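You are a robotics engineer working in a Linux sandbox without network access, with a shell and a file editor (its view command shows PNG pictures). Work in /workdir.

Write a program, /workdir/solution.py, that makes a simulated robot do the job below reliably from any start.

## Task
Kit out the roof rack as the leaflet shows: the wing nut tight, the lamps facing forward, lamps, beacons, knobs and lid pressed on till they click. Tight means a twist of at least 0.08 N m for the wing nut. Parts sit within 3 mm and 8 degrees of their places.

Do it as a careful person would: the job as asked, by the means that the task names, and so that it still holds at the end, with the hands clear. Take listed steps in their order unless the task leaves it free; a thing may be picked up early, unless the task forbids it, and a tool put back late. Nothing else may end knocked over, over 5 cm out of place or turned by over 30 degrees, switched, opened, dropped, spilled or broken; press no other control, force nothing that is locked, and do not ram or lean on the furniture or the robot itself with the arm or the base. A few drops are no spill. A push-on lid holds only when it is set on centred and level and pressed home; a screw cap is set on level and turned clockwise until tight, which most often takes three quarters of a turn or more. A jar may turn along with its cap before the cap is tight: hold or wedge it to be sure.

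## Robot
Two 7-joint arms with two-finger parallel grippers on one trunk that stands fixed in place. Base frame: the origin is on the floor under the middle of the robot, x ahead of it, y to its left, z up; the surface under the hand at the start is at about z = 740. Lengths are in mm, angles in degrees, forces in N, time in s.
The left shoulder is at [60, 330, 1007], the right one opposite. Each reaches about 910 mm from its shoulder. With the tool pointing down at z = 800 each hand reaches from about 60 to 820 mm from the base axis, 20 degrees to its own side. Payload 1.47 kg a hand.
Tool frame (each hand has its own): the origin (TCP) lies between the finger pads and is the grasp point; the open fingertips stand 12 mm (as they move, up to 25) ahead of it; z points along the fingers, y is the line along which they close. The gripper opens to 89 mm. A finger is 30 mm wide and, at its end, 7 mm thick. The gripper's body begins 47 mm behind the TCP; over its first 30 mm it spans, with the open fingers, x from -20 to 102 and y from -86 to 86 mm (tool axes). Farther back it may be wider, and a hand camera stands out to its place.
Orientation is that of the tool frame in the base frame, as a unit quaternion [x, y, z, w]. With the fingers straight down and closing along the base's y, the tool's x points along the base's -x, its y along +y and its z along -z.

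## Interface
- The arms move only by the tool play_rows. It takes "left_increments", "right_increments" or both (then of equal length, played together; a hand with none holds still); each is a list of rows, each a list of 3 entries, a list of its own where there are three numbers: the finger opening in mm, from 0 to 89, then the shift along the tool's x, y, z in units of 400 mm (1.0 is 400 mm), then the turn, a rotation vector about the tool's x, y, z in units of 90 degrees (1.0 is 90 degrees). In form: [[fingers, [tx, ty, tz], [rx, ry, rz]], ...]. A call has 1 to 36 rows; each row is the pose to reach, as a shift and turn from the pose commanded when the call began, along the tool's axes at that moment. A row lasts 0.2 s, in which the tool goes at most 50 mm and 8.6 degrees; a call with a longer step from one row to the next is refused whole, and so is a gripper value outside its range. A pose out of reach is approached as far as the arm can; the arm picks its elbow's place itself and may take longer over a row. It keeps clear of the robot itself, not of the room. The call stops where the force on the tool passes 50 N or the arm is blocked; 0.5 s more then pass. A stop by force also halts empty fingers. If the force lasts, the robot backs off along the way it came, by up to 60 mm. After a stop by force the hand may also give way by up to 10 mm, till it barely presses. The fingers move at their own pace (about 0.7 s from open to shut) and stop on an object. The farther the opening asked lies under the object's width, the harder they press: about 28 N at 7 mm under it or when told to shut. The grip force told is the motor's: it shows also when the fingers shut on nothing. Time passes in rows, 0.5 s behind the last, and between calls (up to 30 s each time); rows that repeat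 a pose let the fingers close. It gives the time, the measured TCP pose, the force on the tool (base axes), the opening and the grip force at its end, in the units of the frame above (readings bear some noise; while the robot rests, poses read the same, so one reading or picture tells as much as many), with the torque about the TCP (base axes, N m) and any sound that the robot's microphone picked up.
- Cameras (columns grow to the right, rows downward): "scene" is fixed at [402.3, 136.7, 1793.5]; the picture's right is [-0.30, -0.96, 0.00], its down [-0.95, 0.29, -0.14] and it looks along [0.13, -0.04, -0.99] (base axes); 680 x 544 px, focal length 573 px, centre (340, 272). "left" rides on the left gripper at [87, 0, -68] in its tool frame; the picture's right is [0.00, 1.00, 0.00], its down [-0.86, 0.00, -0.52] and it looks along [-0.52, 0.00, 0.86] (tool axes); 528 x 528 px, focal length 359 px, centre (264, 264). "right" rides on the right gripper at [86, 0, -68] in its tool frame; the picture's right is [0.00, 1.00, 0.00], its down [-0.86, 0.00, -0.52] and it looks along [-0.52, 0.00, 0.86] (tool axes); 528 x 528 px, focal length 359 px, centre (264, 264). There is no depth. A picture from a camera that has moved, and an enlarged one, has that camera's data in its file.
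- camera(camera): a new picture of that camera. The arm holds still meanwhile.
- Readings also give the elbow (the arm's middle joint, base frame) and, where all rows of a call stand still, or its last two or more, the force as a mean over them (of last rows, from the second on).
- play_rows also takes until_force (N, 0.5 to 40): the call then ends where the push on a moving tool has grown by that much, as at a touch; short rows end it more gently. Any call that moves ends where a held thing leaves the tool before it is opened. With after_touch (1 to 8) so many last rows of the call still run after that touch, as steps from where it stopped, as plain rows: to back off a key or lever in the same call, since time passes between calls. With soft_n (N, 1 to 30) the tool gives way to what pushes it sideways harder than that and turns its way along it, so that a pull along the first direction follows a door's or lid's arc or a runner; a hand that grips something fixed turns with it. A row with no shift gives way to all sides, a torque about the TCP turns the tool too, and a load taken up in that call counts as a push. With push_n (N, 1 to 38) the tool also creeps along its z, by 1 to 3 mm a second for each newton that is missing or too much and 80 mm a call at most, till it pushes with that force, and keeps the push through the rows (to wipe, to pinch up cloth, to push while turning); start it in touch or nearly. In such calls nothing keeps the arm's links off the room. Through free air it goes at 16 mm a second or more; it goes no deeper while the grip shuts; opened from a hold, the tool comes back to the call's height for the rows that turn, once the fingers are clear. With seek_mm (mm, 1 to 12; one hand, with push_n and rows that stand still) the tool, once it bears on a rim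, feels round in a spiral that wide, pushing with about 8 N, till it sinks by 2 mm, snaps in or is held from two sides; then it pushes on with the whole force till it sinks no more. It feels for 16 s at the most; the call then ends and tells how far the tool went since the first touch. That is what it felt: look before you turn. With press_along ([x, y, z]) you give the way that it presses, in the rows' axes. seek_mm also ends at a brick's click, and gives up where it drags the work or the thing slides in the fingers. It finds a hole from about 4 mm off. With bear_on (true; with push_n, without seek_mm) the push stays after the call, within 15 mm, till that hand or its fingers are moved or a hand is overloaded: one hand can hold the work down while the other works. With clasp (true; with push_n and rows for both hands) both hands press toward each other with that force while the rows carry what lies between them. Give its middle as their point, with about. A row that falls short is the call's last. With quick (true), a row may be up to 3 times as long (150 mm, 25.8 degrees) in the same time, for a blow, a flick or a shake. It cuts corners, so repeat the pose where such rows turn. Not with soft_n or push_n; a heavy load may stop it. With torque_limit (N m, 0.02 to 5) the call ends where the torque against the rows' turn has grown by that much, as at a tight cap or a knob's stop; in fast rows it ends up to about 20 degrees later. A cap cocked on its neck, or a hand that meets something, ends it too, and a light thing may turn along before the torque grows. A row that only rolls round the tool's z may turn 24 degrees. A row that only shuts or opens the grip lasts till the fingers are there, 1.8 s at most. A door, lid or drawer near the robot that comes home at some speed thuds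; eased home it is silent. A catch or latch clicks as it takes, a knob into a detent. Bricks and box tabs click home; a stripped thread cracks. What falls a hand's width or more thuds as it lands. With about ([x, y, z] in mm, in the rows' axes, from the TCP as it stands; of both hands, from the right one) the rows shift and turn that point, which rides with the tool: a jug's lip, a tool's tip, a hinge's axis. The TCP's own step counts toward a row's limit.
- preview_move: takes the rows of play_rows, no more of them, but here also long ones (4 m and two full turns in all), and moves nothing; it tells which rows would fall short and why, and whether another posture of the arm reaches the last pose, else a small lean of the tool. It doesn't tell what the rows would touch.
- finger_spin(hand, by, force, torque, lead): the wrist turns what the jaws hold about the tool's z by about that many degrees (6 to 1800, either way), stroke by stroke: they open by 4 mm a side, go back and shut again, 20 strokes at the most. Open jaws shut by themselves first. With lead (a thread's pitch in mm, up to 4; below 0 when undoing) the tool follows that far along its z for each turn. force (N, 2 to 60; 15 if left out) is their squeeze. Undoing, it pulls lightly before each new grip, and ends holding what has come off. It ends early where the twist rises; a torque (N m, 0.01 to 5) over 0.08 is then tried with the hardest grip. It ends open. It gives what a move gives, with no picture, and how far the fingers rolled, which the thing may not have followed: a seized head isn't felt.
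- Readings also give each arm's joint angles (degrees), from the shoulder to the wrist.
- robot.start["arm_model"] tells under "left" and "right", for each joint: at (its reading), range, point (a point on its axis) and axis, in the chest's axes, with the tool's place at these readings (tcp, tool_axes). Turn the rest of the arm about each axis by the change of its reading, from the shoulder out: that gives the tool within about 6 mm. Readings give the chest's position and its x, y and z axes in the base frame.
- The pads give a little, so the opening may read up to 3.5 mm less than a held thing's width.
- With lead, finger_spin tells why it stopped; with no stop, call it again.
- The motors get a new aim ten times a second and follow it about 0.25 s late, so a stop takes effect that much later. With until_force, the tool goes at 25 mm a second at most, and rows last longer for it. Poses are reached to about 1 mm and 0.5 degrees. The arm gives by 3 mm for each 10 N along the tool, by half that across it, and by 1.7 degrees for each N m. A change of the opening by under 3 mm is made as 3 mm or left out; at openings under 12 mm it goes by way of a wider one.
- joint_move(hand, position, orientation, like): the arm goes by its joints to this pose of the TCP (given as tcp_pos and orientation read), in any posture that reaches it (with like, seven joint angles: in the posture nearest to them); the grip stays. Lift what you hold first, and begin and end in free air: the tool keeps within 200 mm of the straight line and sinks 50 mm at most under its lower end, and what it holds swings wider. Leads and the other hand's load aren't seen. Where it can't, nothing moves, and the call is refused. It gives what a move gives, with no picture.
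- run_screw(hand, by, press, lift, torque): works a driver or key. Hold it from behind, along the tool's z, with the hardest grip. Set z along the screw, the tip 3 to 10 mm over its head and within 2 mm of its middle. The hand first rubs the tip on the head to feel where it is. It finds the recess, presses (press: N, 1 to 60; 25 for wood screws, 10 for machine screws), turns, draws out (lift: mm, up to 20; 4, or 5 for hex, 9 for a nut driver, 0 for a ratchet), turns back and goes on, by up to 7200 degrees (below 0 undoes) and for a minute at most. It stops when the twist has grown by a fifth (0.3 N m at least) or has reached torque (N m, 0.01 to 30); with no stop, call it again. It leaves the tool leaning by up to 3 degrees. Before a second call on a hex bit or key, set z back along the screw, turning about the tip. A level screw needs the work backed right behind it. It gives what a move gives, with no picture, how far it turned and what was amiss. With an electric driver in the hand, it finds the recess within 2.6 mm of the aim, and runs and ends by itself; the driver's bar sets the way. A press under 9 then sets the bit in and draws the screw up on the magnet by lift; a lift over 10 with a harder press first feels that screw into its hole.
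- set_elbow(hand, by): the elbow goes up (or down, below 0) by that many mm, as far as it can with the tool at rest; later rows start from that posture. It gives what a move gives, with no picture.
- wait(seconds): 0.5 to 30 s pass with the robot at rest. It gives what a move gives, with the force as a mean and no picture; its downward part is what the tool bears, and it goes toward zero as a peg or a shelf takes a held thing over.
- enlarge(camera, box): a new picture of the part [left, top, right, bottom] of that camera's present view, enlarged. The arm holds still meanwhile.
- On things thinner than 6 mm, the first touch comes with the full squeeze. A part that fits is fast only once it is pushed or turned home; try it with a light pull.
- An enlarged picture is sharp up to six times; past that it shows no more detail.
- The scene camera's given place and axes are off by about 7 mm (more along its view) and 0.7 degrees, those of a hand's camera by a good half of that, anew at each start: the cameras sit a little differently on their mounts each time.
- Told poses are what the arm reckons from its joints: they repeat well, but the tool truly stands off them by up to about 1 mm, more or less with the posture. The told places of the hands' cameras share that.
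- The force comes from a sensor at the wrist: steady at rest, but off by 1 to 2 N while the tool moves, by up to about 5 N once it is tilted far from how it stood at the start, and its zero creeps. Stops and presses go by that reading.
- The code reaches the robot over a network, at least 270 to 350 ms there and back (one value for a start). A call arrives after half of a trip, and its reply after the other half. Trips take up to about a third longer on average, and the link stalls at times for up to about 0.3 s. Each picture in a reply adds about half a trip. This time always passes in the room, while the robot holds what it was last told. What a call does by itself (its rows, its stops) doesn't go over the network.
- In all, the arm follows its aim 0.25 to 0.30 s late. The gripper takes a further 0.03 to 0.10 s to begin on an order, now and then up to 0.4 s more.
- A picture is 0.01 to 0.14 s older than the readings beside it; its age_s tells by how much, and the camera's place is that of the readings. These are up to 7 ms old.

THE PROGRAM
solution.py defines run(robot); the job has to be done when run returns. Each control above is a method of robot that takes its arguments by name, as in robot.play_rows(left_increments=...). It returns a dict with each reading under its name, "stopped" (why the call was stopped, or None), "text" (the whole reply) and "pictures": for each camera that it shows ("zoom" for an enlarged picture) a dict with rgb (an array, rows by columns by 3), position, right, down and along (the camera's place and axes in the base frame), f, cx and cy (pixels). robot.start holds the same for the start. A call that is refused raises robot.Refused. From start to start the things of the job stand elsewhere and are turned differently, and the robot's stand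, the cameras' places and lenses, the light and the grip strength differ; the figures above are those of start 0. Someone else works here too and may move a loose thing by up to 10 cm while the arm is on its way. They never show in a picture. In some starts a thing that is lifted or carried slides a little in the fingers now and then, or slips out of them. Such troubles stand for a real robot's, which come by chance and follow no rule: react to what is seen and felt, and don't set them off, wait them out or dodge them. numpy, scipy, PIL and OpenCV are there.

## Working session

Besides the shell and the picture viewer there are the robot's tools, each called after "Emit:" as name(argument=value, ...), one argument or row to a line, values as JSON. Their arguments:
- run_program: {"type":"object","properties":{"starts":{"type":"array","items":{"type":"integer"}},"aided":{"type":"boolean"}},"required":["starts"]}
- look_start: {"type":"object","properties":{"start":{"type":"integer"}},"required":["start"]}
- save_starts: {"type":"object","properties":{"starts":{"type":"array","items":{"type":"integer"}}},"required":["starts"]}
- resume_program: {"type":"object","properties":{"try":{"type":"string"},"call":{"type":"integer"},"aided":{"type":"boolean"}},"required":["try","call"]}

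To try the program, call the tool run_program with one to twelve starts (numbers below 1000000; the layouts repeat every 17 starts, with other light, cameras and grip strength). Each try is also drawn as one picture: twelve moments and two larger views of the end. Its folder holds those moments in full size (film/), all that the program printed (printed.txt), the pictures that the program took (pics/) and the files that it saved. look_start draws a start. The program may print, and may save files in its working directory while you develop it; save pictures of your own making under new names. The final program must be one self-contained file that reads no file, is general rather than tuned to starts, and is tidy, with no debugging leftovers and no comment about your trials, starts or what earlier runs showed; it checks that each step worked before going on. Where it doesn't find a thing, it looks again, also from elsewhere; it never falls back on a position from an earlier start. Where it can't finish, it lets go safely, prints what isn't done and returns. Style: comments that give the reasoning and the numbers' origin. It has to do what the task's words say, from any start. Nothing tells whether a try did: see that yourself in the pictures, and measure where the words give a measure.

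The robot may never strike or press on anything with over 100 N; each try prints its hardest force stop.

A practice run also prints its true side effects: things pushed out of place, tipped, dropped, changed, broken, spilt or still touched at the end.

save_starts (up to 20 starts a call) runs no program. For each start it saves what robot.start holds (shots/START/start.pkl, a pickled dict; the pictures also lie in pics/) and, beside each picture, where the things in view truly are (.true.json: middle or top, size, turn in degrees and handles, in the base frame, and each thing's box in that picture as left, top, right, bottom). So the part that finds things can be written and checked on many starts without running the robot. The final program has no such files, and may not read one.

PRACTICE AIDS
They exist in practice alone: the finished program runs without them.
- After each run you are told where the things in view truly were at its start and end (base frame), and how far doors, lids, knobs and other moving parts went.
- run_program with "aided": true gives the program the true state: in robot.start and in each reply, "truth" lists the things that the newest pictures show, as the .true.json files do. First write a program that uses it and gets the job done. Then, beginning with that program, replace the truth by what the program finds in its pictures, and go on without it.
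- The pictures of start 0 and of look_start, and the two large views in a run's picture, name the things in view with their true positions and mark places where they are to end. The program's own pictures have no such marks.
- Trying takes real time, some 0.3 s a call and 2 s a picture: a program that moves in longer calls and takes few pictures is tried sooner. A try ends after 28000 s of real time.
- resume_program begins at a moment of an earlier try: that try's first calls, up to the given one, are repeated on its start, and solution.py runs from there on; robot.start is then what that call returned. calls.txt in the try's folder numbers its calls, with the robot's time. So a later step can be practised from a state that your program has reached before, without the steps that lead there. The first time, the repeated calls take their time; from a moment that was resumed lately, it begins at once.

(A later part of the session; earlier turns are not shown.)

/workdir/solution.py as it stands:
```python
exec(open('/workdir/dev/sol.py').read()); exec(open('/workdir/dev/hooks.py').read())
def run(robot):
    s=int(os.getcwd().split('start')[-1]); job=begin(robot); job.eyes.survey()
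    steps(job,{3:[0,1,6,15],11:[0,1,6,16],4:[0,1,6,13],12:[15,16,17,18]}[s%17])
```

```bash
cd /workdir; cat src/b_models.py; cat dev/hooks.py; cat dev/lg.sh; cat dev/ed.py
```

```text
# ---------------------------------------------------------------------------------------------
# The hand, in the tool frame. Sizes are measured from pictures of it.
# ---------------------------------------------------------------------------------------------

def fingertip(gap):
    """How far the fingertips stand ahead of the TCP: they swing on links 55 mm long."""
    return -29.9 + np.sqrt(55 ** 2 - (gap / 2 - 9) ** 2)


def finger_poses(gap):
    return [shift(0, side * gap / 2, fingertip(gap)) @ turn(Z, 90 - 90 * side) for side in (1, -1)]


def slab(width, top, tip, radius, ys):
    return np.vstack([rounded(width, tip - top, radius, y, (0, (top + tip) / 2))[:, [0, 2, 1]] for y in ys])


# Pad, plate and rib of one finger, from the middle of the pad's lower edge.
FINGER = Shape([slab(29.2, -38, -1.3, 2.7, (0.1, 2.1)), slab(31.8, -42, 0, 4, (2.1, 7)),
                slab(15.6, -45, -8.8, 4.6, (7, 14))], spacing=1)
FINGER.drop(FINGER.points[:, 2] < -30)

# The hand camera as the robot tells it: picture's right, down and along, and its place.
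MOUNT = shift(86.5, 0, -68) @ turn(Y, -31.16) @ turn(Z, 90)


def jaw_pieces(gap):
    """Both fingers and the links that carry them, as plain blocks."""
    half, tip = gap / 2, fingertip(gap)
    pivots = [(20, -76), (35, -91), (half + 11, tip - 46), (half + 26, tip - 61)]
    links = np.array([(x, y + 8 * np.cos(a), z + 8 * np.sin(a)) for x in (-19, 19) for y, z in pivots
                      for a in np.arange(8) * np.pi / 4])
    jaw = [box((-15, 15), (half, half + 7), (tip - 42, tip)),
           box((-8, 8), (half + 7, half + 14), (tip - 45, tip - 8)), links]
    return jaw + [piece * [1, -1, 1] for piece in jaw]


# The gripper's body and flange, the box on its back, the camera and its bracket.
BODY_PIECES = [np.vstack([box((-22, 22), (-52, 52), [-47]), box((-38, 38), (-53, 53), (-150, -185))]),
               box((-57, -30), (-18, 18), (-119, -82)),
               moved(shift(92, 0, -83) @ turn(Y, -31), box((-14, 14), (-14, 14), (-14, 14))),
               box((30, 100), (-14, 14), (-125, -90))]


# ---------------------------------------------------------------------------------------------
# The rack and what stands fixed round it, measured from pictures. The rack's frame lies in the
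# middle of its deck: x from the lamp bar to the beacon posts, y to the left of that.
# ---------------------------------------------------------------------------------------------

TABLE, BOARD, BAR = -30, -21, 13


def pin(at, radius, foot, top):
    return lathe([(radius, foot), (radius, top - 0.7), (radius - 0.7, top)], at, 16)


def frame(at, length, width, height):
    """Four walls, 2.9 mm thick, round a hollow."""
    (x, y), a, b = at, length / 2, width / 2
    return ([box((x - a - 2.9, x + a + 2.9), (y + s * b, y + s * (b + 2.9)), (0, height)) for s in (1, -1)]
            + [box((x + s * a, x + s * (a + 2.9)), (y - b, y + b), (0, height)) for s in (1, -1)])


def rail(start, end):
    section = moved(swing(Z, np.subtract(end, start)), circle(2.2, 0, n=16))
    return np.vstack([section + start, section + end])


STUD, COOLER_FRAME, BIG_RING, SMALL_RING = (58, 27), (-32, 42), (-32, -18), (-32, -58)
LADDER_PINS, POSTS = [(17, -52), (89, -52)], [(118, 68), (118, -68)]
CAN_FRAMES, LAMP_PINS = [(-86, y) for y in (50, 0, -50)], [(-128, y) for y in (57, 19, -19, -57)]

RACK = Shape([pin(STUD, 2.9, 0, 41), box((-134.8, -121.3), (-81.7, 81.7), (0, BAR)),
              lathe([(17.5, 0), (17.5, 9)], BIG_RING), lathe([(10.9, 0), (10.9, 9)], SMALL_RING),
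              rail((-120, 82, 11.3), (124, 82, 11.3)), rail((-120, -82, 11.3), (124, -82, 11.3)),
              rail((129.2, -72, 11.3), (129.2, 72, 11.3))]
             + [box((x - 5.9, x + 5.9), (y - 11.9, y + 11.9), (0, 7)) for x, y in LADDER_PINS]
             + [pin(at, 2.45, 7, 27) for at in LADDER_PINS]
             + [lathe([(6.8, 0), (6.8, 13)], at) for at in POSTS] + [pin(at, 2.3, 13, 19.3) for at in POSTS]
             + [pin(at, 2.45, BAR, 20) for at in LAMP_PINS]
             + frame(COOLER_FRAME, 37.1, 55.2, 6.2)
             + [wall for at in CAN_FRAMES for wall in frame(at, 18.15, 36.25, 7)],
             [(circle(15, 9, BIG_RING), Z), (circle(8.4, 9, SMALL_RING), Z)], spacing=2.5)

# The deck, the ladders' two trestles and the five spare pins in the board.
DECK = box((-135, 133), (-85, 85), (BOARD, 0))
FIXTURES = ([box((x - 3.4, x + 3.4), (187, 303), (BOARD, BOARD + 10)) for x in (-45.3, -89)]
            + [pin(at, 2.5, BOARD, BOARD + 9) for at in
               [(-122, -130), (-122, -182), (-122, -232), (-122, -283), (120, 150)]])
BOARD_X, BOARD_Y, TABLE_FRONT, TABLE_SIDE = (-171.5, 157.5), (-304.5, 304.5), -211, 333

# The things on the next tables are not looked at, so the hands keep out of these blocks.
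NEXT_DOOR = [box(xs, (side * 415, side * 630), (TABLE, TABLE + height))
             for side in (1, -1) for xs, height in (((-200, 400), 45), ((150, 400), 320))]

# The leaflet on its foot, from the middle of its lower edge. It leans back by 25 to 33 degrees
# and is 420 mm wide; this block holds all of that.
LEAFLET = np.array([(x, y, z) for y in (-222, 222) for x, z in ((-3, 0), (140, 315), (200, 315), (200, 0))], float)


# ---------------------------------------------------------------------------------------------
# The loose parts, measured from pictures. Each stands on z = 0 as it will on the rack.
# ---------------------------------------------------------------------------------------------

# A hold: the direction that the fingers close along, the part's width there, the patch that the
# pads bear on (ranges of x, y and z, midway between them), and whether it is firm enough for mounting.
Hold = collections.namedtuple('Hold', 'closing width xs ys zs firm', defaults=[True])
NIL = (0, 0)


class Kind:
    """A kind of part.

    pieces: (colour, corners), the colour that marks the part first; 'pale' is for small grey or
    white pieces, which show poorly in the shade. fold: in how many turns about its z it looks
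    the same, 0 for any. rests: which of its directions can point up when it lies still.
    rock: by how many degrees it may lean when it is let go and still fall on its foot, about
    half its tipping angle. rolls: whether it can lie on any side."""

    def __init__(self, name, pieces, fold, rests, holds, rock=0, rolls=False, outlines=()):
        self.name, self.fold, self.rests, self.holds, self.rock, self.rolls = name, fold, rests, holds, rock, rolls
        self.colours = [colour for colour, _ in pieces]
        self.shape = Shape([corners for _, corners in pieces], outlines, spacing=1.0)
        self.height = self.shape.corners[:, 2].max()

    def rest_near(self, up):
        return min(self.rests + [unit(up * [1, 1, 0] + 1e-6 * X)] * self.rolls, key=lambda rest: angle_between(rest, up))


def block(length, width, foot, top, radius, steps):
    """A block with all its edges rounded, in so many steps."""
    a = np.linspace(0, np.pi / 2, steps + 1)
    return np.vstack([rounded(length - 2 * inset, width - 2 * inset, max(2.6 - inset, 0.2), z)
                      for inset, rise in radius * (1 - np.stack([np.cos(a), np.sin(a)], 1)) for z in (foot + rise, top - rise)])


def jerry_can(colour):
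    handles = np.array([(x, y, z) for x, z in ((-16, 40), (-13.6, 46.7), (3.1, 46.7), (5.3, 40)) for y in (-6, 6)])
    can = Kind(colour + ' can', [(colour, block(35, 17, 0, 40.2, 2.4, 2)), (colour, handles),
                                 ('pale', lathe([(4.1, 40.2), (4.1, 45.7)], (11.4, 0), 16))],
               1, [Z, Y, -Y, X, -X], 
               [Hold(Y, 17, (-14, 14), NIL, (3, 37)), Hold(X, 35, NIL, (-6, 6), (3, 37)),
                Hold(Z, 46.7, (-12, 2), (-5, 5), (23.4, 23.4), False)], rock=8)
    # The three thin handles have no outline that a block could match.
    can.shape.drop((can.shape.points[:, 2] > 40.1) & (can.shape.points[:, 0] < 6))
    return can


def lamp_head(profile):
    return moved(shift(0, 0, 21) @ turn(Y, 90), lathe(profile))


WING = np.array([(x, y, z) for x, z in ((5.8, 2.3), (14.9, 6.9), (15.9, 15.7), (9.2, 15.7), (5.1, 8.5))
                 for y in (-2, 2)])

WHEEL = Kind('wheel', [('black', lathe([(43, 0), (43, 30)], n=48)), ('pale', lathe([(24.6, 29), (24.6, 30.2)], n=48))],
             0, [Z], [Hold(Y, 84, NIL, NIL, (2, 29))], outlines=[(circle(r, 30.3), Z) for r in (7.2, 3.3)])
NUT = Kind('wing nut', [('yellow', lathe([(7, 0), (7, 8.3)])), ('yellow', WING), ('yellow', WING * [-1, 1, 1])],
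           2, [Z, Y, -Z], 
           [Hold(Y, 14, NIL, NIL, (1, 8.2)), Hold(X, 31.8, NIL, (-2, 2), (11, 15.7), False),
            Hold(Z, 15.7, (-13, 13), (-2, 2), (7.9, 7.9), False)], rock=22,
           outlines=[(circle(4.1, 0), -Z), (circle(3.3, 8.3), Z)])
LADDER = Kind('sand ladder', [('orange', box((-52, 52), (-14.8, 14.8), (0, 6)))],
              2, [Z], [Hold(Y, 30, (-12, 12), NIL, (0.5, 6))], outlines=[(circle(3.3, 6, (x, 0), 16), Z) for x in (-36, 36)])
KNOB = Kind('knob', [('black', lathe([(6.8, 0), (7, 0.7), (7, 11.3), (6.2, 12.1)]))],
            0, [Z, -Z, X], [Hold(Y, 14, NIL, NIL, (0.5, 11.3)), Hold(Z, 12.1, (-5, 5), (-5, 5), (6, 6), False)],
            rock=25, rolls=True, outlines=[(circle(3.6, 0), -Z)])
BEACON = Kind('beacon', [('orange', lathe([(7.5, 9), (7.5, 17), (6, 21), (2.5, 22)])), ('black', lathe([(8, 0), (8, 9)]))],
              0, [Z, X], [Hold(Y, 15.5, NIL, NIL, (1, 17)), Hold(Z, 22, (-2, 2), (-2, 2), (11, 11), False)],
              rock=18, rolls=True)
COOLER = Kind('cooler', [('teal', np.vstack([rounded(54, 36, 4, z) for z in (1, 26)]))],
              2, [Z, -Z, X, Y], [Hold(Y, 36, (-22, 22), NIL, (3, 26)), Hold(X, 54, NIL, (-13, 13), (3, 26))], rock=15,
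              outlines=[(rounded(47.8, 29.8, 0.3, 26), Z)])
LID = Kind('lid', [('white', block(54.9, 37.1, 4, 11.3, 1.3, 4)), ('white', box((-23.5, 23.5), (-14.5, 14.5), (0, 4)))],
           2, [Z, -Z], [Hold(Y, 37, (-22, 22), NIL, (5, 10.5)), Hold(X, 55, NIL, (-13, 13), (5, 10.5))])
EXTINGUISHER = Kind('extinguisher', [('red', lathe([(7.6, 25.3), (7.6, 31.5), (2.7, 38)])),
                                     ('red', lathe([(7.6, 0.5), (7.6, 14.3)])),
                                     ('pale', lathe([(7.6, 14.3), (7.6, 25.3)])),
                                     ('pale', lathe([(2.6, 38), (2.6, 42.8)], n=16)),
                                     ('black', box((-3, 7), (-1.5, 1.5), (42.8, 45.2)))],
                    1, [Z, X, -X, Y, -Y], 
                    [Hold(turn(Z, yaw)[:3, 0], 15, NIL, NIL, (2, 31)) for yaw in range(0, 180, 15)], rock=7, rolls=True)
BOTTLE = Kind('gas bottle', [('yellow', lathe([(14, 0.5), (14, 30.7), (11, 37.5), (7, 40)])),
                             ('yellow', lathe([(8, 40), (8, 47)]))],
              0, [Z, X], [Hold(Y, 27.5, NIL, NIL, (2, 30)), Hold(Z, 46.5, (-6, 6), (-6, 6), (23.7, 23.7), False)],
              rock=14, rolls=True, outlines=[(circle(5.4, 47), Z)])
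CANS = [jerry_can(colour) for colour in ('red', 'green', 'blue')]
# The lamp's lens looks along its -x.
LAMP = Kind('lamp', [('black', lamp_head([(11, -6), (10, 4), (5, 8)])), ('black', lathe([(6, 0), (6, 10.1)])),
                     ('pale', lamp_head([(9.9, -6), (9.9, -6.5), (9.4, -7), (0.5, -8)]))],
            1, [X, Z, -X, Y, -Y],
            [Hold(X, 16, NIL, (-4, 4), (17, 25)), Hold(Y, 21.5, (-6, 4), NIL, (21, 21), False),
             Hold(Z, 32, (-6, 4), NIL, (16, 16), False)], rock=6, outlines=[(circle(3.5, 0), -Z)])
LAMP.shape.drop(LAMP.shape.points[:, 0] < -7.05)

# What the kit holds, the big and plainly coloured things first: that is the order of searching.
KIT = ([WHEEL, COOLER, LID, LADDER, LADDER] + CANS
       + [BOTTLE, EXTINGUISHER, BEACON, BEACON, NUT] + [LAMP] * 4 + [KNOB] * 2)
# dev hooks, exec'd into the solution's namespace by solution.py
import pickle, sys, os, time, re
np.set_printoptions(precision=2,suppress=True,linewidth=200)
LOGF=None; CALLS=[0]; NV=[0]; T0=time.time(); NOW=[0]
def six(T): return np.r_[T[:3,3],rotation_vector(T)]
def tidy(x):
    return round(float(x),2) if isinstance(x,(float,np.floating)) else type(x)(map(tidy,x)) if type(x) in (tuple,list) else x
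def note(*a):
    global LOGF
    if LOGF is None: LOGF=open('log.txt','a',buffering=1)
    print(f'#{CALLS[0]} t{NOW[0]:.0f} r{time.time()-T0:.0f}',*map(tidy,a),file=LOGF)
def trace(arm,reply):
    NOW[0]=reply['t']
    extra=[l for l in reply['text'].split('\n') if l and not re.match(r"\s*(left_|right_|chest|t: |left joints|right joints|stopped)",l)]
    note('   .',arm.side[0],arm.tool[:3,3].round(1),'tilt',(arm.tool[:2,2]*57.3).round(1),'gap',arm.gap,reply[arm.side+'_gripper_force'],*(['J',np.degrees(arm.joints).round().astype(int)] if VERBOSE else []),'F',arm.force,'M',np.round(arm.torque,3).tolist(),(reply['stopped'] or '').split('; the commanded')[0],' / '.join(extra)[:400])
def keep(arm,view,picture):
    NV[0]+=1; view.n=NV[0]; view.call=CALLS[0]
    os.makedirs('v',exist_ok=True)
    meta={k:v for k,v in picture.items() if k!='rgb'}
    pickle.dump(dict(meta=meta,png=cv2.imencode('.png',picture['rgb'])[1],gap=arm.gap,side=arm.side,mount=arm.lens.mount,grey=arm.lens.grey,offset=arm.lens.offset,truth=TRUTH[0],load=arm.load and (JOB[0].scene.parts.index(arm.load[0]),*arm.load[1:]),state=JOB[0].scene and scene_state(JOB[0].scene)),open(f'v/{CALLS[0]:04d}.pkl','wb'))
TRUTH=[None]; VERBOSE=False
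def overlay(view,items,gamma=.6):
    im=(255*(view.rgb[...,::-1]/255.)**gamma).astype('u1').copy()
    for shape,T,c in items:
        C=inverse(view.pose)@T
        for u,v in view.project(moved(C,shape.points[shape.showing(inverse(C)[:3,3])]))-.5:
            if abs(u)<5000 and abs(v)<5000: cv2.circle(im,(int(u*16),int(v*16)),24,c,-1,cv2.LINE_AA,4)
    return im
def show(tag,part,views,found,before=None):
    os.makedirs('o',exist_ok=True); sh=part.kind.shape
    d=''
    if found is not None and before is not None:
        ax=pose(views[0].tool[:3,:3] if tag=='held' else np.eye(3),moved(before,sh.middle)); d=six(inverse(ax)@found.pose@inverse(before)@ax)
    tr=''
    if found is not None and TRUTH[0]:
        t=min(TRUTH[0],key=lambda t:np.linalg.norm(moved(found.pose,sh.middle)-t.get('centre',[0,0,0]))); tr=(t['name'],(moved(found.pose,sh.middle)-t['centre']).round(1).tolist(),t.get('tilt'),t.get('yaw'))
    note(tag,part.kind.name,[v.call for v in views],'none' if found is None else f'{moved(found.pose,sh.middle)} tilt {angle_between(found.pose[:3,2],Z):.1f} yaw {np.degrees(np.arctan2(found.pose[1,0],found.pose[0,0])):.0f} c{found.colour:.2f} e{found.edges:.2f}',d,tr)
    for v in views:
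        im=cv2.resize(overlay(v,([(sh,before,(0,0,255))] if before is not None else [])+([(sh,found.pose,(0,255,0))] if found is not None else [])),(352,352),interpolation=cv2.INTER_AREA)
        cv2.putText(im,f'{v.call} {tag}',(4,16),0,.55,(255,255,0),2); cv2.imwrite(f'o/{v.call:04d}_{tag}.jpg',im)
    sc=JOB[0].scene if JOB[0] else None
    if sc: pickle.dump(dict(tag=tag,part=sc.parts.index(part),views=[v.call for v in views],before=before,found=found and tuple(found),state=scene_state(sc)),open(f'v/{CALLS[0]:04d}_{tag}.pkl','wb'))
JOB=[None]
def scene_state(sc): return dict(rack=sc.rack,station=sc.station,leaflet=sc.leaflet,parts=[{k:v for k,v in p.__dict__.items() if k!='kind'} for p in sc.parts])
def scene_from(st):
    sc=Scene(st.get('station',st['rack']),None); sc.leaflet=st['leaflet']
    for p,d in zip(sc.parts,st['parts']): p.__dict__.update(d)
    sc.move_rack(st['rack'])
    return sc
class Proxy:
    def __init__(s,r): s._r=r; s.start=r.start; s.Refused=r.Refused
    def __getattr__(s,n):
        f=getattr(s._r,n)
        def g(**k):
            CALLS[0]+=1
            r=f(**k)
            if r.get('truth'): TRUTH[0]=r['truth']
            return r
        return g
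def checkpoint(job,name=None):
    sc=job.scene; name=name or str(CALLS[0])
    if not os.path.exists('cp_start.pkl'): pickle.dump(START[0],open('cp_start.pkl','wb'))
    st=dict(calls=CALLS[0],scene=scene_state(sc),working=job.arms.index(job.eyes.working),
        arms=[dict({k:v for k,v in a.__dict__.items() if k not in('robot','chain','lens','load','heard')},mount=a.lens.mount,grey=a.lens.grey,offset=a.lens.offset,load=a.load and (sc.parts.index(a.load[0]),*a.load[1:])) for a in job.arms])
    pickle.dump(st,open(f'cp_{name}.pkl','wb'))
START=[None]
def begin(robot,cp=None):
    r=Proxy(robot)
    if cp is None:
        START[0]={k:v for k,v in robot.start.items()}; job=Job(r)
    else:
        st=pickle.load(open(cp,'rb')); st['start']=st.get('start') or pickle.load(open(os.path.dirname(cp)+'/cp_start.pkl','rb')); CALLS[0]=st['calls']; r.start=START[0]=st['start']; job=Job(r)
        job.eyes.scene=scene_from(st['scene']); job.eyes.working=job.arms[st['working']]
        for a,d in zip(job.arms,st['arms']):
            a.lens.mount,a.lens.grey,a.lens.offset,l=d.pop('mount'),d.pop('grey'),d.pop('offset',np.zeros(3)),d.pop('load'); a.__dict__.update(d); a.load=l and Load(job.scene.parts[l[0]],*l[1:])
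    JOB[0]=job
    return job
TROUBLES=[]; MAXT=2
class Skip(Exception): pass
def troubled(t):
    TROUBLES.append(str(t))
    if len(TROUBLES)>MAXT or 'nowhere' in str(t):
        JOB[0].recover(); raise Skip(str(t))
def steps(job,ks):
    import traceback
    for k in ks:
        TROUBLES.clear(); note('=== STEP',k,STEPS[k].kind.name)
        try: job.do(STEPS[k])
        except (Skip,Stuck) as e: note('=== SKIPPED',k,e); print('skipped',k,e)
        except Exception: note('=== CRASH',traceback.format_exc()); print('crash',k); job.recover()
    checkpoint(job)
#!/bin/bash
# lg.sh run lo hi [all]
if [ -z "$4" ]; then awk -F'[# ]' -v a=$2 -v b=$3 '$2>=a && $2<=b' /workdir/runs/$1/log.txt | grep -v '    \. ' | sed 's/ r[0-9]* / /; s/  */ /g; s/\[ /[/g' | cut -c1-${W:-200}
else awk -F'[# ]' -v a=$2 -v b=$3 '$2>=a && $2<=b' /workdir/runs/$1/log.txt | sed 's/ r[0-9]* / /; s/  */ /g; s/\[ /[/g; s/stopped in row/STOP/; s/ (\(left\|right\) hand)//; s/the force on the tool changed by as much as was asked/touch/' | cut -c1-${W:-220}; fi
def sub(f,a,b,n=1):
    s=open('/workdir/src/'+f).read(); assert a in s,(f,a); open('/workdir/src/'+f,'w').write(s.replace(a,b) if n==0 else s.replace(a,b,n))
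def between(f,a,b,new):
    s=open('/workdir/src/'+f).read(); i=s.index(a); j=s.index(b,i) if b else len(s); open('/workdir/src/'+f,'w').write(s[:i]+new+s[j:])
```

```bash
cd /workdir; cat src/d_scene.py; cat src/e_finder.py
```

```text
# ---------------------------------------------------------------------------------------------
# The scene: where the rack, the leaflet and the parts are, and how high everything stands.
# ---------------------------------------------------------------------------------------------

LOG = []  # DEV
class Part:
    def __init__(self, kind):
        self.kind = kind
        self.pose = None     # None while it is not known, or in a hand
        self.left_at = None  # where it was last known to be
        self.doubted = False
        self.place = None    # its pose in the rack's frame, once it has been put there
        self.fast = False    # whether it has clicked home or been felt tight

    @property
    def middle(self):
        return moved(self.pose, self.kind.shape.middle)

    @property
    def top(self):
        return moved(self.pose, self.kind.shape.corners)[:, 2].max()

    def pieces(self):
        return [moved(self.pose, piece) for piece in self.kind.shape.pieces]


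class Relief:
    """The height of the topmost surface over each square millimetre round the rack."""
    HALF = 640

    def __init__(self, centre, heights):
        self.centre, self.heights = centre, heights

    def copy(self):
        return Relief(self.centre, self.heights.copy())

    def cells(self, points):
        return np.clip((points[..., :2] - self.centre + self.HALF + 0.5).astype(np.int32), 0, 2 * self.HALF - 1)

    def at(self, points):
        cells = self.cells(points)
        return self.heights[cells[..., 0], cells[..., 1]]

    def add(self, pieces):
        for piece, planes in zip(pieces, hull_planes(pieces)):
            cells = self.cells(piece)
            low, high = cells.min(0), cells.max(0) + 1
            inside = np.zeros(high - low, 'u1')
            cv2.fillConvexPoly(inside, cv2.convexHull(np.ascontiguousarray((cells - low)[:, ::-1])), 1)
            xy = np.argwhere(inside) + low
            roofs = planes[planes[:, 2] > 0.3]
            tops = -((xy + self.centre - self.HALF) @ roofs[:, :2].T + roofs[:, 3]) / roofs[:, 2]
            top = tops.min(1, initial=piece[:, 2].max())
            self.heights[tuple(xy.T)] = np.maximum(self.heights[tuple(xy.T)], top)
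        return self

    def widened(self, radius):
        return Relief(self.centre, cv2.dilate(self.heights, disc(radius)))


def disc(radius):
    n = int(np.ceil(radius))
    return (np.hypot(*np.mgrid[-n:n + 1, -n:n + 1]) <= radius + 0.3).astype('u1')


def colour_scores(rgb):
    """For each colour of the kit, how surely each pixel has it, from -1 to 1.

    rgb is taken relative to the deck's grey. In the log ratios red/green (a) and green/blue (b),
    board and table lie on the line from grey to (0.35, 0.7), in light and shade alike; the
    borders run midway between that line and the colours measured on the parts."""
    red, light, blue = np.moveaxis(np.log(rgb), -1, 0)
    a, b = red - light, light - blue
    tint, least = np.hypot(a, b), np.minimum
    margins = dict(red=least(a - 0.6, 0.55 * a - b),
                   orange=least(a - 0.5, b - 0.5 * a),
                   yellow=least(b - 0.6 - 0.5 * a, 0.65 - a),
                   green=least(-0.05 - a, b + 0.75 * a),
                   teal=least(-0.25 - a, least(-0.75 * a - b, b - 0.47 * a)),
                   blue=least(-0.2 - b, 0.47 * a - b),
                   black=least(-0.35 - light, np.maximum(0.3 - tint, least(-1.7 - light, 0.55 - tint))),
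                   white=least(light + 0.3, 0.22 - tint))
    return {name: np.clip(margin / 0.1, -1, 1).astype('f4') for name, margin in margins.items()}, light


def paint(canvas, outlines, value=1):
    """Fills the convex outline round each set of pixels."""
    for uv in outlines:
        corners = ((uv - 0.5) * 16).astype(np.int32)
        cv2.fillConvexPoly(canvas, cv2.convexHull(corners), value, shift=4)
    return canvas


def cover(view, pieces, grow=0):
    """The pixels that convex pieces, given in the base frame, take up in a picture."""
    outlines = []
    for piece in pieces:
        points = moved(inverse(view.pose), piece)
        front, back = points[points[:, 2] > 15], points[points[:, 2] <= 15]
        cuts = [a + (b - a) * (a[2] - 15) / (a[2] - b[2]) for a in front for b in back]
        if len(front):
            outlines.append(view.project(np.vstack([front] + cuts)))
    return cv2.dilate(paint(np.zeros(view.rgb.shape[:2], 'u1'), outlines), disc(grow)) > 0


def plan_view(views, maps, frame, xs, ys, height):
    """Lays the pictures' maps flat on a level plane: their sum there, and how many saw each point."""
    points = moved(frame, np.stack(np.broadcast_arrays(xs[:, None], ys[None], height), -1))
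    total, count = 0, 0
    for view, values in zip(views, maps):
        at = (view.pixels(points) - 0.5).astype('f4')
        seen = cv2.remap(values, at, None, cv2.INTER_LINEAR, borderValue=np.nan)
        total, count = total + np.nan_to_num(seen), count + ~np.isnan(seen)
    return total, count


def greyness(view):
    """1 where a picture is grey and -1 where it is wooden. The log ratio of red to blue is 0 to 0.25
    for grey, with the cameras' colour casts, and 0.6 to 1 for the wood."""
    grey = np.clip((0.42 - np.log((view.smooth[..., 0] + 4) / (view.smooth[..., 2] + 4))) / 0.15, -1, 1)
    return np.where(cover(view, [moved(view.tool, piece) for piece in jaw_pieces(view.gap)], 25), np.nan, grey)


def find_grey_on_wood(views, frame, xs, ys, height, pattern, yaws):
    """Where a pattern of grey (1) and wooden (-1) areas fits best: its pose, and the fit up to 1."""
    total, count = plan_view(views, [greyness(view) for view in views], frame, xs, ys, height)
    grey = (total / np.maximum(count, 1)).astype('f4')
    offsets = np.arange(-80, 81) * (xs[1] - xs[0])
    best = -1, None
    for yaw in yaws:
        local = moved(turn(Z, -yaw), np.stack(np.broadcast_arrays(offsets[:, None], offsets[None], 0), -1))
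        signs = pattern(local[..., 0], local[..., 1])
        kernel = np.where(signs > 0, 0.5 / np.sum(signs > 0), 0) - np.where(signs < 0, 0.5 / np.sum(signs < 0), 0)
        fit = cv2.filter2D(grey, -1, kernel.astype('f4'), borderType=cv2.BORDER_CONSTANT)
        i, j = np.unravel_index(fit.argmax(), fit.shape)
        if fit[i, j] > best[0]:
            best = fit[i, j], frame @ shift(xs[i], ys[j], height) @ turn(Z, yaw)
    return best[1], best[0]


def find_rack(views, table):
    """The rack is a grey oblong with the wooden board all round it. Returns its pose or None."""
    def pattern(x, y):
        beyond = np.maximum(np.abs(x) - 135, np.abs(y) - 85)
        return 1 * (beyond < 0) * (beyond > -30) - 1 * (beyond > 6) * (beyond < 36)

    rack, fit = find_grey_on_wood(views, np.eye(4), np.arange(250, 1000, 3.), np.arange(-450, 450, 3.),
                                  table - TABLE, pattern, np.arange(-30, 31, 3))
    return rack if fit > 0.5 else None


def find_leaflet(views, rack):
    """The leaflet's white lower edge meets the brown table behind the board."""
    def pattern(x, y):
        sheet = (x > 0) * (x < 14) * (np.abs(y) < 208)
        return 1 * sheet - 1 * (x > -14) * (x < 10) * (np.abs(y) < 236) * ((x < 0) | (np.abs(y) > 214))

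    leaflet, fit = find_grey_on_wood(views, rack, np.arange(150, 320, 3.), np.arange(-330, 330, 3.), TABLE,
                                     pattern, np.arange(-10, 11))
    if fit < 0.3:
        return None
    # Its ends show better higher up, in the plane of the sheet.
    ys = np.arange(-330, 330, 3.)
    total, count = plan_view(views, [greyness(view) for view in views], leaflet @ turn(Y, -61), np.arange(5, 90, 5.), ys, 0)
    grey = np.convolve(total.sum(0) / np.maximum(count.sum(0), 1), np.repeat([-1, 1, 0, 1, -1], [6, 6, 127, 6, 6]), 'same')
    return leaflet @ shift(0, ys[grey.argmax()], 0)


class Scene:
    """The station's frame is that of the rack as it stood at first. The rack itself is loose."""

    def __init__(self, rack, leaflet):
        self.station = rack
        self.table = rack[2, 3] + TABLE
        self.leaflet = [] if leaflet is None else [moved(leaflet, LEAFLET)]
        self.parts = [Part(kind) for kind in KIT]
        self.rack_doubted = False
        self.move_rack(rack)

    def move_rack(self, rack):
        self.rack = rack
        self.ground = Relief(self.station[:2, 3], np.full((2 * Relief.HALF,) * 2, self.table, 'f4'))
        self.ground.add(self.on_table([box(BOARD_X, BOARD_Y, (TABLE, BOARD))] + FIXTURES[:2]) + self.on_rack([DECK]))
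        self.fixed = self.ground.copy().add(self.on_rack(RACK.pieces) + self.on_table(FIXTURES) + self.leaflet)
        for part in self.parts:
            if part.place is not None:
                part.pose = rack @ part.place

    def on_table(self, pieces):
        return [moved(self.station, piece) for piece in pieces]

    def on_rack(self, pieces):
        return [moved(self.rack, piece) for piece in pieces]

    def others(self, part):
        return [other for other in self.parts if other is not part and other.pose is not None]

    def relief(self, without=None):
        return self.fixed.copy().add([piece for other in self.others(without) for piece in other.pieces()])

    def colours(self, view):
        """The colour scores of a picture, with nan where the background could pass for the colour."""
        if view.scores is None:
            scores, light = colour_scores((view.smooth + 4) / (view.lens.grey + 4))
            # Pixels to the millimetre, on the table in the middle of the picture.
            scale = view.f * max(-view.pose[2, 2], 0.5) / (view.pose[2, 3] - self.table)
            # A coloured face in deep shade looks black, which speaks neither for nor against its colour.
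            shade = np.minimum(scores['black'], (-1.2 - light) * 4).clip(-1, 0)
            scores = {name: np.maximum(score, shade) for name, score in scores.items()}
            # On the deck and the next tables all is grey: black is what is much darker than its
            # surroundings, and white what is brighter than the deck.
            deck = cover(view, self.on_rack([DECK[DECK[:, 2] == 0]]))
            pale = deck | cover(view, self.on_table([box((-900, 900), (s * TABLE_SIDE, s * 900), [TABLE]) for s in (1, -1)]))
            around = cv2.morphologyEx(light, cv2.MORPH_CLOSE, np.ones((int(17 * scale) * 2 + 1,) * 2))
            black = np.minimum(scores['black'], np.where(pale, np.maximum(around - 0.55, -1.2) - light, 1) * 6).clip(-1, 1)
            # The dark gaps between the tables are narrower than any part.
            gaps = cover(view, self.on_table([box((-300, 600), (s * (TABLE_SIDE - 6), s * (TABLE_SIDE + 6)), [TABLE])
                                             for s in (1, -1)]), 2)
            black = np.where(gaps, cv2.morphologyEx(black, cv2.MORPH_OPEN, disc(min(3.5 * scale, 20))), black)
            # The floor is dark, and so are the rack's sides and those fittings that no part covers.
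            mounted = cover(view, [piece for part in self.others(None) if part.place is not None for piece in part.pieces()])
            dark = cover(view, self.on_table([box((-900, TABLE_FRONT + 2), (-900, 900), [TABLE])]) + self.on_rack(RACK.pieces), 3)
            dark = (dark | cover(view, self.on_rack([DECK]), 4) & ~deck) & ~mounted
            # Blur eats a pixel of each black patch.
            scores['black'] = np.where(dark, np.nan, cv2.dilate(black.astype('f4'), disc(1.2)))
            bare = light[deck & ~dark & ~mounted]
            white = np.where(deck, min(np.median(bare) + 0.25, 0.4) if len(bare) else 0.4, 0.4)
            scores['white'] = np.minimum(scores['white'], np.where(dark | pale, (light - white).clip(0) * 8, 1))
            blind = cover(view, [moved(view.tool, p) for p in jaw_pieces(view.gap)] + self.leaflet, 4)
            view.scores = {name: np.where(blind, np.nan, score).astype('f4') for name, score in scores.items()}
        return view.scores

    def unclaimed(self, view, part, height):
        """The scores of a part's colours, with nan where a known other part shows. A part that is
        sought at that height may lie on top of mounted ones."""
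        taken = cover(view, [piece for other in self.others(part) for piece in other.pieces()
                             if other.place is None or other.top > height + 2
                             or part.kind is not other.kind and part.kind.colours[0] in other.kind.colours], 4)
        scores = dict(self.colours(view))
        scores['pale'] = scores['white'].clip(0) - 0.5 * scores[part.kind.colours[0]].clip(0)
        return {name: np.where(taken, np.nan, scores[name]) for name in set(part.kind.colours)}

    def veil(self, view, part=None):
        """A test of which points, in the camera's frame, the fingers or other parts hide."""
        pieces = [piece for other in self.others(part) for piece in other.pieces()]
        if view.load and view.load.part is not part:
            pieces += [moved(view.tool @ view.load.held, piece) for piece in view.load.part.kind.shape.pieces]
        planes = hull_planes(pieces)
        return lambda points: view.behind_jaws(points) | hidden(planes, moved(view.pose, points), view.pose[:3, 3], -0.3)

    def search(self, part, views, wrong=()):
        """Looks for a part all over the table. Returns the find, or None."""
        kind = part.kind
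        xs, ys = np.arange(TABLE_FRONT - 10, 330, 2.), np.arange(-440, 440, 2.)
        heights = [TABLE + 8, BOARD + 8, BOARD + 20, 10, 24, 38]
        low, high = ([self.unclaimed(view, part, self.station[2, 3] + height)[kind.colours[0]].clip(0) for view in views]
                     for height in (heights[0], heights[-1]))
        plans = [plan_view(views, high if height > 0 else low, self.station, xs, ys, height) for height in heights]
        heat = np.array([cv2.GaussianBlur(total / (count + 0.5), (0, 0), min(kind.shape.radius, kind.holds[0].width) / 4)
                         for total, count in plans])
        # A part's middle lies no farther over what bears it than its own size.
        grid = moved(self.station, box(xs, ys, [0])).reshape(len(xs), len(ys), 3)
        bearing = self.relief(part).widened(25).at(grid) - self.station[2, 3]
        heat *= np.reshape(heights, (-1, 1, 1)) < bearing + kind.height + 5
        for x, y, _ in moved(inverse(self.station), np.reshape(wrong, (-1, 3))):
            heat[:, np.hypot((xs - x)[:, None], ys - y) < kind.shape.radius + 8] = 0
        best = None
        for _ in range(4):
            k, i, j = np.unravel_index(heat.argmax(), heat.shape)
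            if heat[k, i, j] < 0.05:
                break
            heat[:, np.hypot((xs - xs[i])[:, None], ys - ys[j]) < kind.shape.radius + 12] = 0
            found = Finder(self, part, views, moved(self.station, np.array([xs[i], ys[j], heights[k]]))).best()
            if found: LOG.append((kind.name,found))  # DEV
            if found and (best is None or found.colour > best.colour):
                best = found
            if best and best.colour > SURE:
                break
        best = best if best and best.colour > POSSIBLE else None
        part.pose = best.pose if best else None
        return best


# ---------------------------------------------------------------------------------------------
# Finding how a part lies: first by its coloured outline, then by its edges.
# ---------------------------------------------------------------------------------------------

# A find has a pose, its colour match and share of edges found, both up to 1, and its evidence.
Find = collections.namedtuple('Find', 'pose colour edges evidence')
POSSIBLE, LIKELY, SURE = 0.15, 0.35, 0.6


def credit(found):
    """How far a find in enlarged pictures can be trusted. Shade may hide a part's colour, but
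    wood grain and shadows do not give more than half of its edges."""
    if found is None or found.edges < 0.38:
        return 0
    return max(found.colour, 0) + 1.8 * max(found.edges - 0.55, 0)


class Window:
    """The colour scores round one spot of a picture, scaled so that the part is 36 pixels long."""
    PART, PLAY = 24, 14

    def __init__(self, view, scores, kind, spot):
        self.view, self.kind, self.to_camera = view, kind, inverse(view.pose)
        spot = moved(self.to_camera, spot)
        # Off the picture's middle, a thing is drawn out by the slant of its ray.
        self.zoom = 18 / (kind.shape.radius * view.f / spot[2] * np.linalg.norm(spot) / spot[2])
        self.origin, self.names = view.project(spot), sorted(scores)
        self.reach = self.PART + self.PLAY + int(200 / kind.shape.radius)
        offsets = (np.arange(2 * self.reach) + 0.5 - self.reach) / self.zoom
        at = (np.stack(np.meshgrid(offsets, offsets), -1) + self.origin - 0.5).astype('f4')
        stack = np.dstack([scores[name] for name in self.names])
        known = cv2.remap(np.isfinite(stack).astype('f4'), at, None, cv2.INTER_LINEAR)
        stack = cv2.GaussianBlur(np.nan_to_num(stack), (0, 0), max(0.4 / self.zoom, 0.3))
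        # Closing the maps covers glints, slots and treads.
        stack = cv2.morphologyEx(cv2.remap(stack, at, None, cv2.INTER_LINEAR), cv2.MORPH_CLOSE, disc(2))
        self.scores, self.known = (m.reshape(at.shape[:2] + (-1,)) for m in (stack, known))
        self.shown = self.known[self.reach - 14:self.reach + 14, self.reach - 14:self.reach + 14].max(2).mean()

    def pixels(self, points):
        return (self.view.project(moved(self.to_camera, points)) - self.origin) * self.zoom

    def draw(self, T):
        """The part's colours as they would show, round its middle."""
        shape, eye = self.kind.shape, moved(inverse(T), self.view.pose[:3, 3])
        uv = self.pixels(moved(T, shape.corners)) - self.pixels(moved(T, shape.middle)) + self.PART
        canvas = np.zeros((2 * self.PART, 2 * self.PART), 'u1')
        for k in np.argsort(-np.linalg.norm(shape.centres - eye, axis=1)):
            paint(canvas, [uv[shape.starts[k]:shape.starts[k + 1]]], self.names.index(self.kind.colours[k]) + 1)
        return (canvas[..., None] == np.arange(1, len(self.names) + 1)).astype('f4')

    def corner(self, middles):
        """Where the drawing's corner falls when the part's middle is at these points."""
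        return np.clip(np.round(self.pixels(middles)).astype(int) + self.reach - self.PART,
                       0, 2 * (self.reach - self.PART))

    def match(self, T):
        """The sums of the scores within the part's outline and in a band round it, and the area seen."""
        drawing = self.draw(T)
        x, y = self.corner(moved(T, self.kind.shape.middle))
        scores, known = (m[y:y + 2 * self.PART, x:x + 2 * self.PART] for m in (self.scores, self.known))
        band = cv2.dilate(drawing.sum(2), disc(5)) - cv2.dilate(drawing.sum(2), disc(1))
        spill = np.sum(band * scores[..., self.names.index(self.kind.colours[0])].clip(0))
        # Along an outline the colours are mixed, so only the core of each patch counts.
        core = cv2.erode(drawing, disc(1.2)).reshape(drawing.shape) * [name != 'pale' for name in self.names]
        return np.array([np.sum(core * scores), spill, np.sum(core * known), np.sum(core)])


class Finder:
    """Finds a part near a spot in the pictures that show that spot best, and at least that share of it."""

    def __init__(self, scene, part, views, spot, least=0.4):
        self.scene, self.part, self.kind, self.spot = scene, part, part.kind, spot
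        views = [view for view in views if np.all(np.abs(view.pixels(spot) / view.size - 0.5) < 0.5)]
        windows = [Window(view, scene.unclaimed(view, part, spot[2]), part.kind, spot) for view in views]
        self.windows = sorted((w for w in windows if w.shown >= least), key=lambda w: w.zoom / (w.shown + 0.01) ** 3)[:3]
        self.sights = [(w.view, self.kind.shape, scene.veil(w.view, part)) for w in self.windows]

    def agreement(self, T):
        """How well the colours bear a pose out, up to 1, and how many pictures' worth of it was seen."""
        inside, spill, seen, whole = sum((window.match(T) for window in self.windows), np.zeros(4))
        return (inside - spill) / max(seen, 1), seen / max(whole, 1) * len(self.windows)

    def outline_matches(self):
        """The poses whose outlines match best: every way of resting at every yaw, then tilted from
        the best of these, as a part may lie over the board's edge."""
        shape = self.kind.shape
        steps = np.linspace(-1, 1, 31) * (12 + shape.radius * 0.4)
        xy = box(self.spot[0] + steps, self.spot[1] + steps, [0])
        around = self.scene.ground.at(box(self.spot[0] + steps * 2, self.spot[1] + steps * 2, [0]))
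        levels = np.unique(np.round(around - self.scene.table)) + self.scene.table
        # On the rack it may lie on a fitting or on another part.
        if levels[-1] > self.scene.rack[2, 3] - 1:
            top = max([levels[-1] + 25] + [other.top for other in self.scene.others(self.part) if other.place is not None])
            levels = np.concatenate([levels, np.arange(levels[-1] + 3, min(top + 12, self.spot[2] + 15), 3)])
        feet = np.vstack([xy + level * Z for level in levels])
        # One picture cannot tell the height, so the level right under the part is favoured a little.
        favour = -4 * np.minimum(np.abs(self.scene.ground.at(feet) - feet[:, 2]), 9) / 9

        def place(R):
            rise = -moved(R, shape.corners - shape.middle)[:, 2].min()
            middles, total = feet + rise * Z, favour
            T = shift(middles[len(xy) // 2]) @ R @ shift(-shape.middle)
            for window in self.windows:
                x, y = window.corner(middles).T
                total = total + cv2.matchTemplate(window.scores, window.draw(T), cv2.TM_CCORR)[y, x]
            return total.max(), R, shift(middles[total.argmax()]) @ R @ shift(-shape.middle)

        starts = []
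        for rest in self.kind.rests:
            period = 360 if abs(rest[2]) < 1 else 360 // self.kind.fold if self.kind.fold else 1
            tries = [place(turn(Z, yaw) @ swing(rest, Z)) for yaw in range(0, period, 15)]
            starts += [t for k, t in enumerate(tries) if t[0] >= max(tries[k - 1][0], tries[(k + 1) % len(tries)][0])]
        starts.sort(key=lambda t: -t[0])
        poses = []
        for start in starts[:5]:
            if start[0] < 0.6 * starts[0][0]:
                break
            climbed = start
            for step in 12, 12, 12, 6, 6, 3:
                tries = [place(turn(axis, sign * step) @ climbed[1]) for axis in (X, Y, Z) for sign in (1, -1)]
                climbed = max([climbed] + tries, key=lambda t: t[0])
            poses.append(climbed[2])
            if angle_between(start[1][2, :3], climbed[1][2, :3]) > 5:
                poses.append(start[2])
        return poses

    def refine(self, T, spread, reaches, axes=np.eye(3), loose=0.3, slide=False):
        """Fits a pose to the edges. It shifts and turns about its middle, by the given spread
        along these axes; each picture may be off by the arm's own error."""
        pivot = pose(axes, moved(T, self.kind.shape.middle))
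        cameras = [w.to_camera for w in self.windows]

        def place(x):
            return [shift(*error, 0) @ camera @ pivot @ nudge(x[:6]) @ inverse(pivot) @ T
                    for camera, error in zip(cameras, x[6:].reshape(-1, 2))]

        x, found, sought = fit_edges(self.sights, place, list(spread) + [loose] * 2 * len(cameras), reaches, slide)
        T = pivot @ nudge(x[:6]) @ inverse(pivot) @ T
        colour, seen = self.agreement(T)
        # Evidence weighs poses against each other: edges found count for one, edges missed against it.
        evidence = found.sum() - 0.4 * sought.sum() + colour * seen * 6 * self.kind.shape.radius
        edges = found.sum() / max(sought.sum(), 1)
        return Find(T, colour * min(1, seen / 0.6) * min(1, edges / 0.6), edges, evidence)

    def settle(self, found):
        """A part that lies near a way of resting is tried lying just so, and on the ground if that
        is within 2.5 mm. Within 6 degrees of it, that pose wins even with slightly fewer edges."""
        up, shape = found.pose[2, :3], self.kind.shape
        rest = self.kind.rest_near(up)
        if angle_between(rest, up) < 18:
            level = about(moved(found.pose, shape.middle), swing(found.pose[:3, :3] @ rest, Z)) @ found.pose
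            corners = moved(level, shape.corners)
            sunk = np.max(self.scene.ground.at(corners) - corners[:, 2])
            grounded = abs(sunk) < 2.5
            level = self.refine(raised(level, sunk * grounded), [1.5, 1.5, 0.3 if grounded else 1, 0.01, 0.01, 3], (2, 1, 0.6))
            if level.edges > found.edges - 0.05 * (angle_between(rest, up) < 6):
                return level
        return found

    def follow(self, T):
        """Corrects a pose that is known to a millimetre or two."""
        return self.settle(self.refine(T, [2, 2, 1.5, 4, 4, 6], (2.5, 1.2, 0.7))) if self.windows else None

    def best(self, expected=None):
        if not self.windows:
            return None
        finds = [self.follow(T) for T in self.outline_matches() + ([] if expected is None else [expected])]
        return max(finds, key=lambda found: found.evidence, default=None)

    def confirm(self, T):
        """Corrects a pose by one more picture, which cannot tell the height. None if the part has gone."""
        if self.windows:
            found = self.refine(T, [1.5, 1.5, 0.2, 0.3, 0.3, 1.5], (2, 1, 0.6), loose=0.01)
            if credit(found) > POSSIBLE:
                return found
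        return None

    def in_hand(self, tool, held, was_down):
        """Corrects the pose of a held part, which can slide and turn only along the pads. One picture
        shows a slide only across its line of sight, so a part is taken to slide downward: as the
        hand stands now, or as it stood when it took the part (was_down, in the tool's frame)."""
        def tried(way, slide, twist, spread):
            way = unit(way * [1, 0, 1])
            T = tool @ shift(slide * way) @ about(moved(held, self.kind.shape.middle), turn(Y, twist)) @ held
            axes = tool[:3, :3] @ np.array([np.cross(Y, way), Y, way]).T
            return self.refine(T, [0.7, 0.3, spread, 0.5, 2 * spread, 0.5], (2.2, 1, 0.6), axes, loose=0.01)

        def merit(find):
            # The hand's own shade hides colours, so a poor colour does not count against a pose.
            return find.edges + 0.25 * max(find.colour, 0)

        down = -tool[2, :3]
        found = tried(down, 0, 0, 1)
        if found.edges < 0.8:
            ways = [down] + [was_down] * int(angle_between(down, was_down) > 20)
            slid = max((tried(way, slide, 0, 2.5) for way in ways for slide in (-6, -3, 3, 6, 9, 12, 15, 19)), key=merit)
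            note('  slid?', found[1:3], slid[1:3])  # DEV
            if merit(slid) > merit(found) + 0.1:
                found = slid
        return found
```

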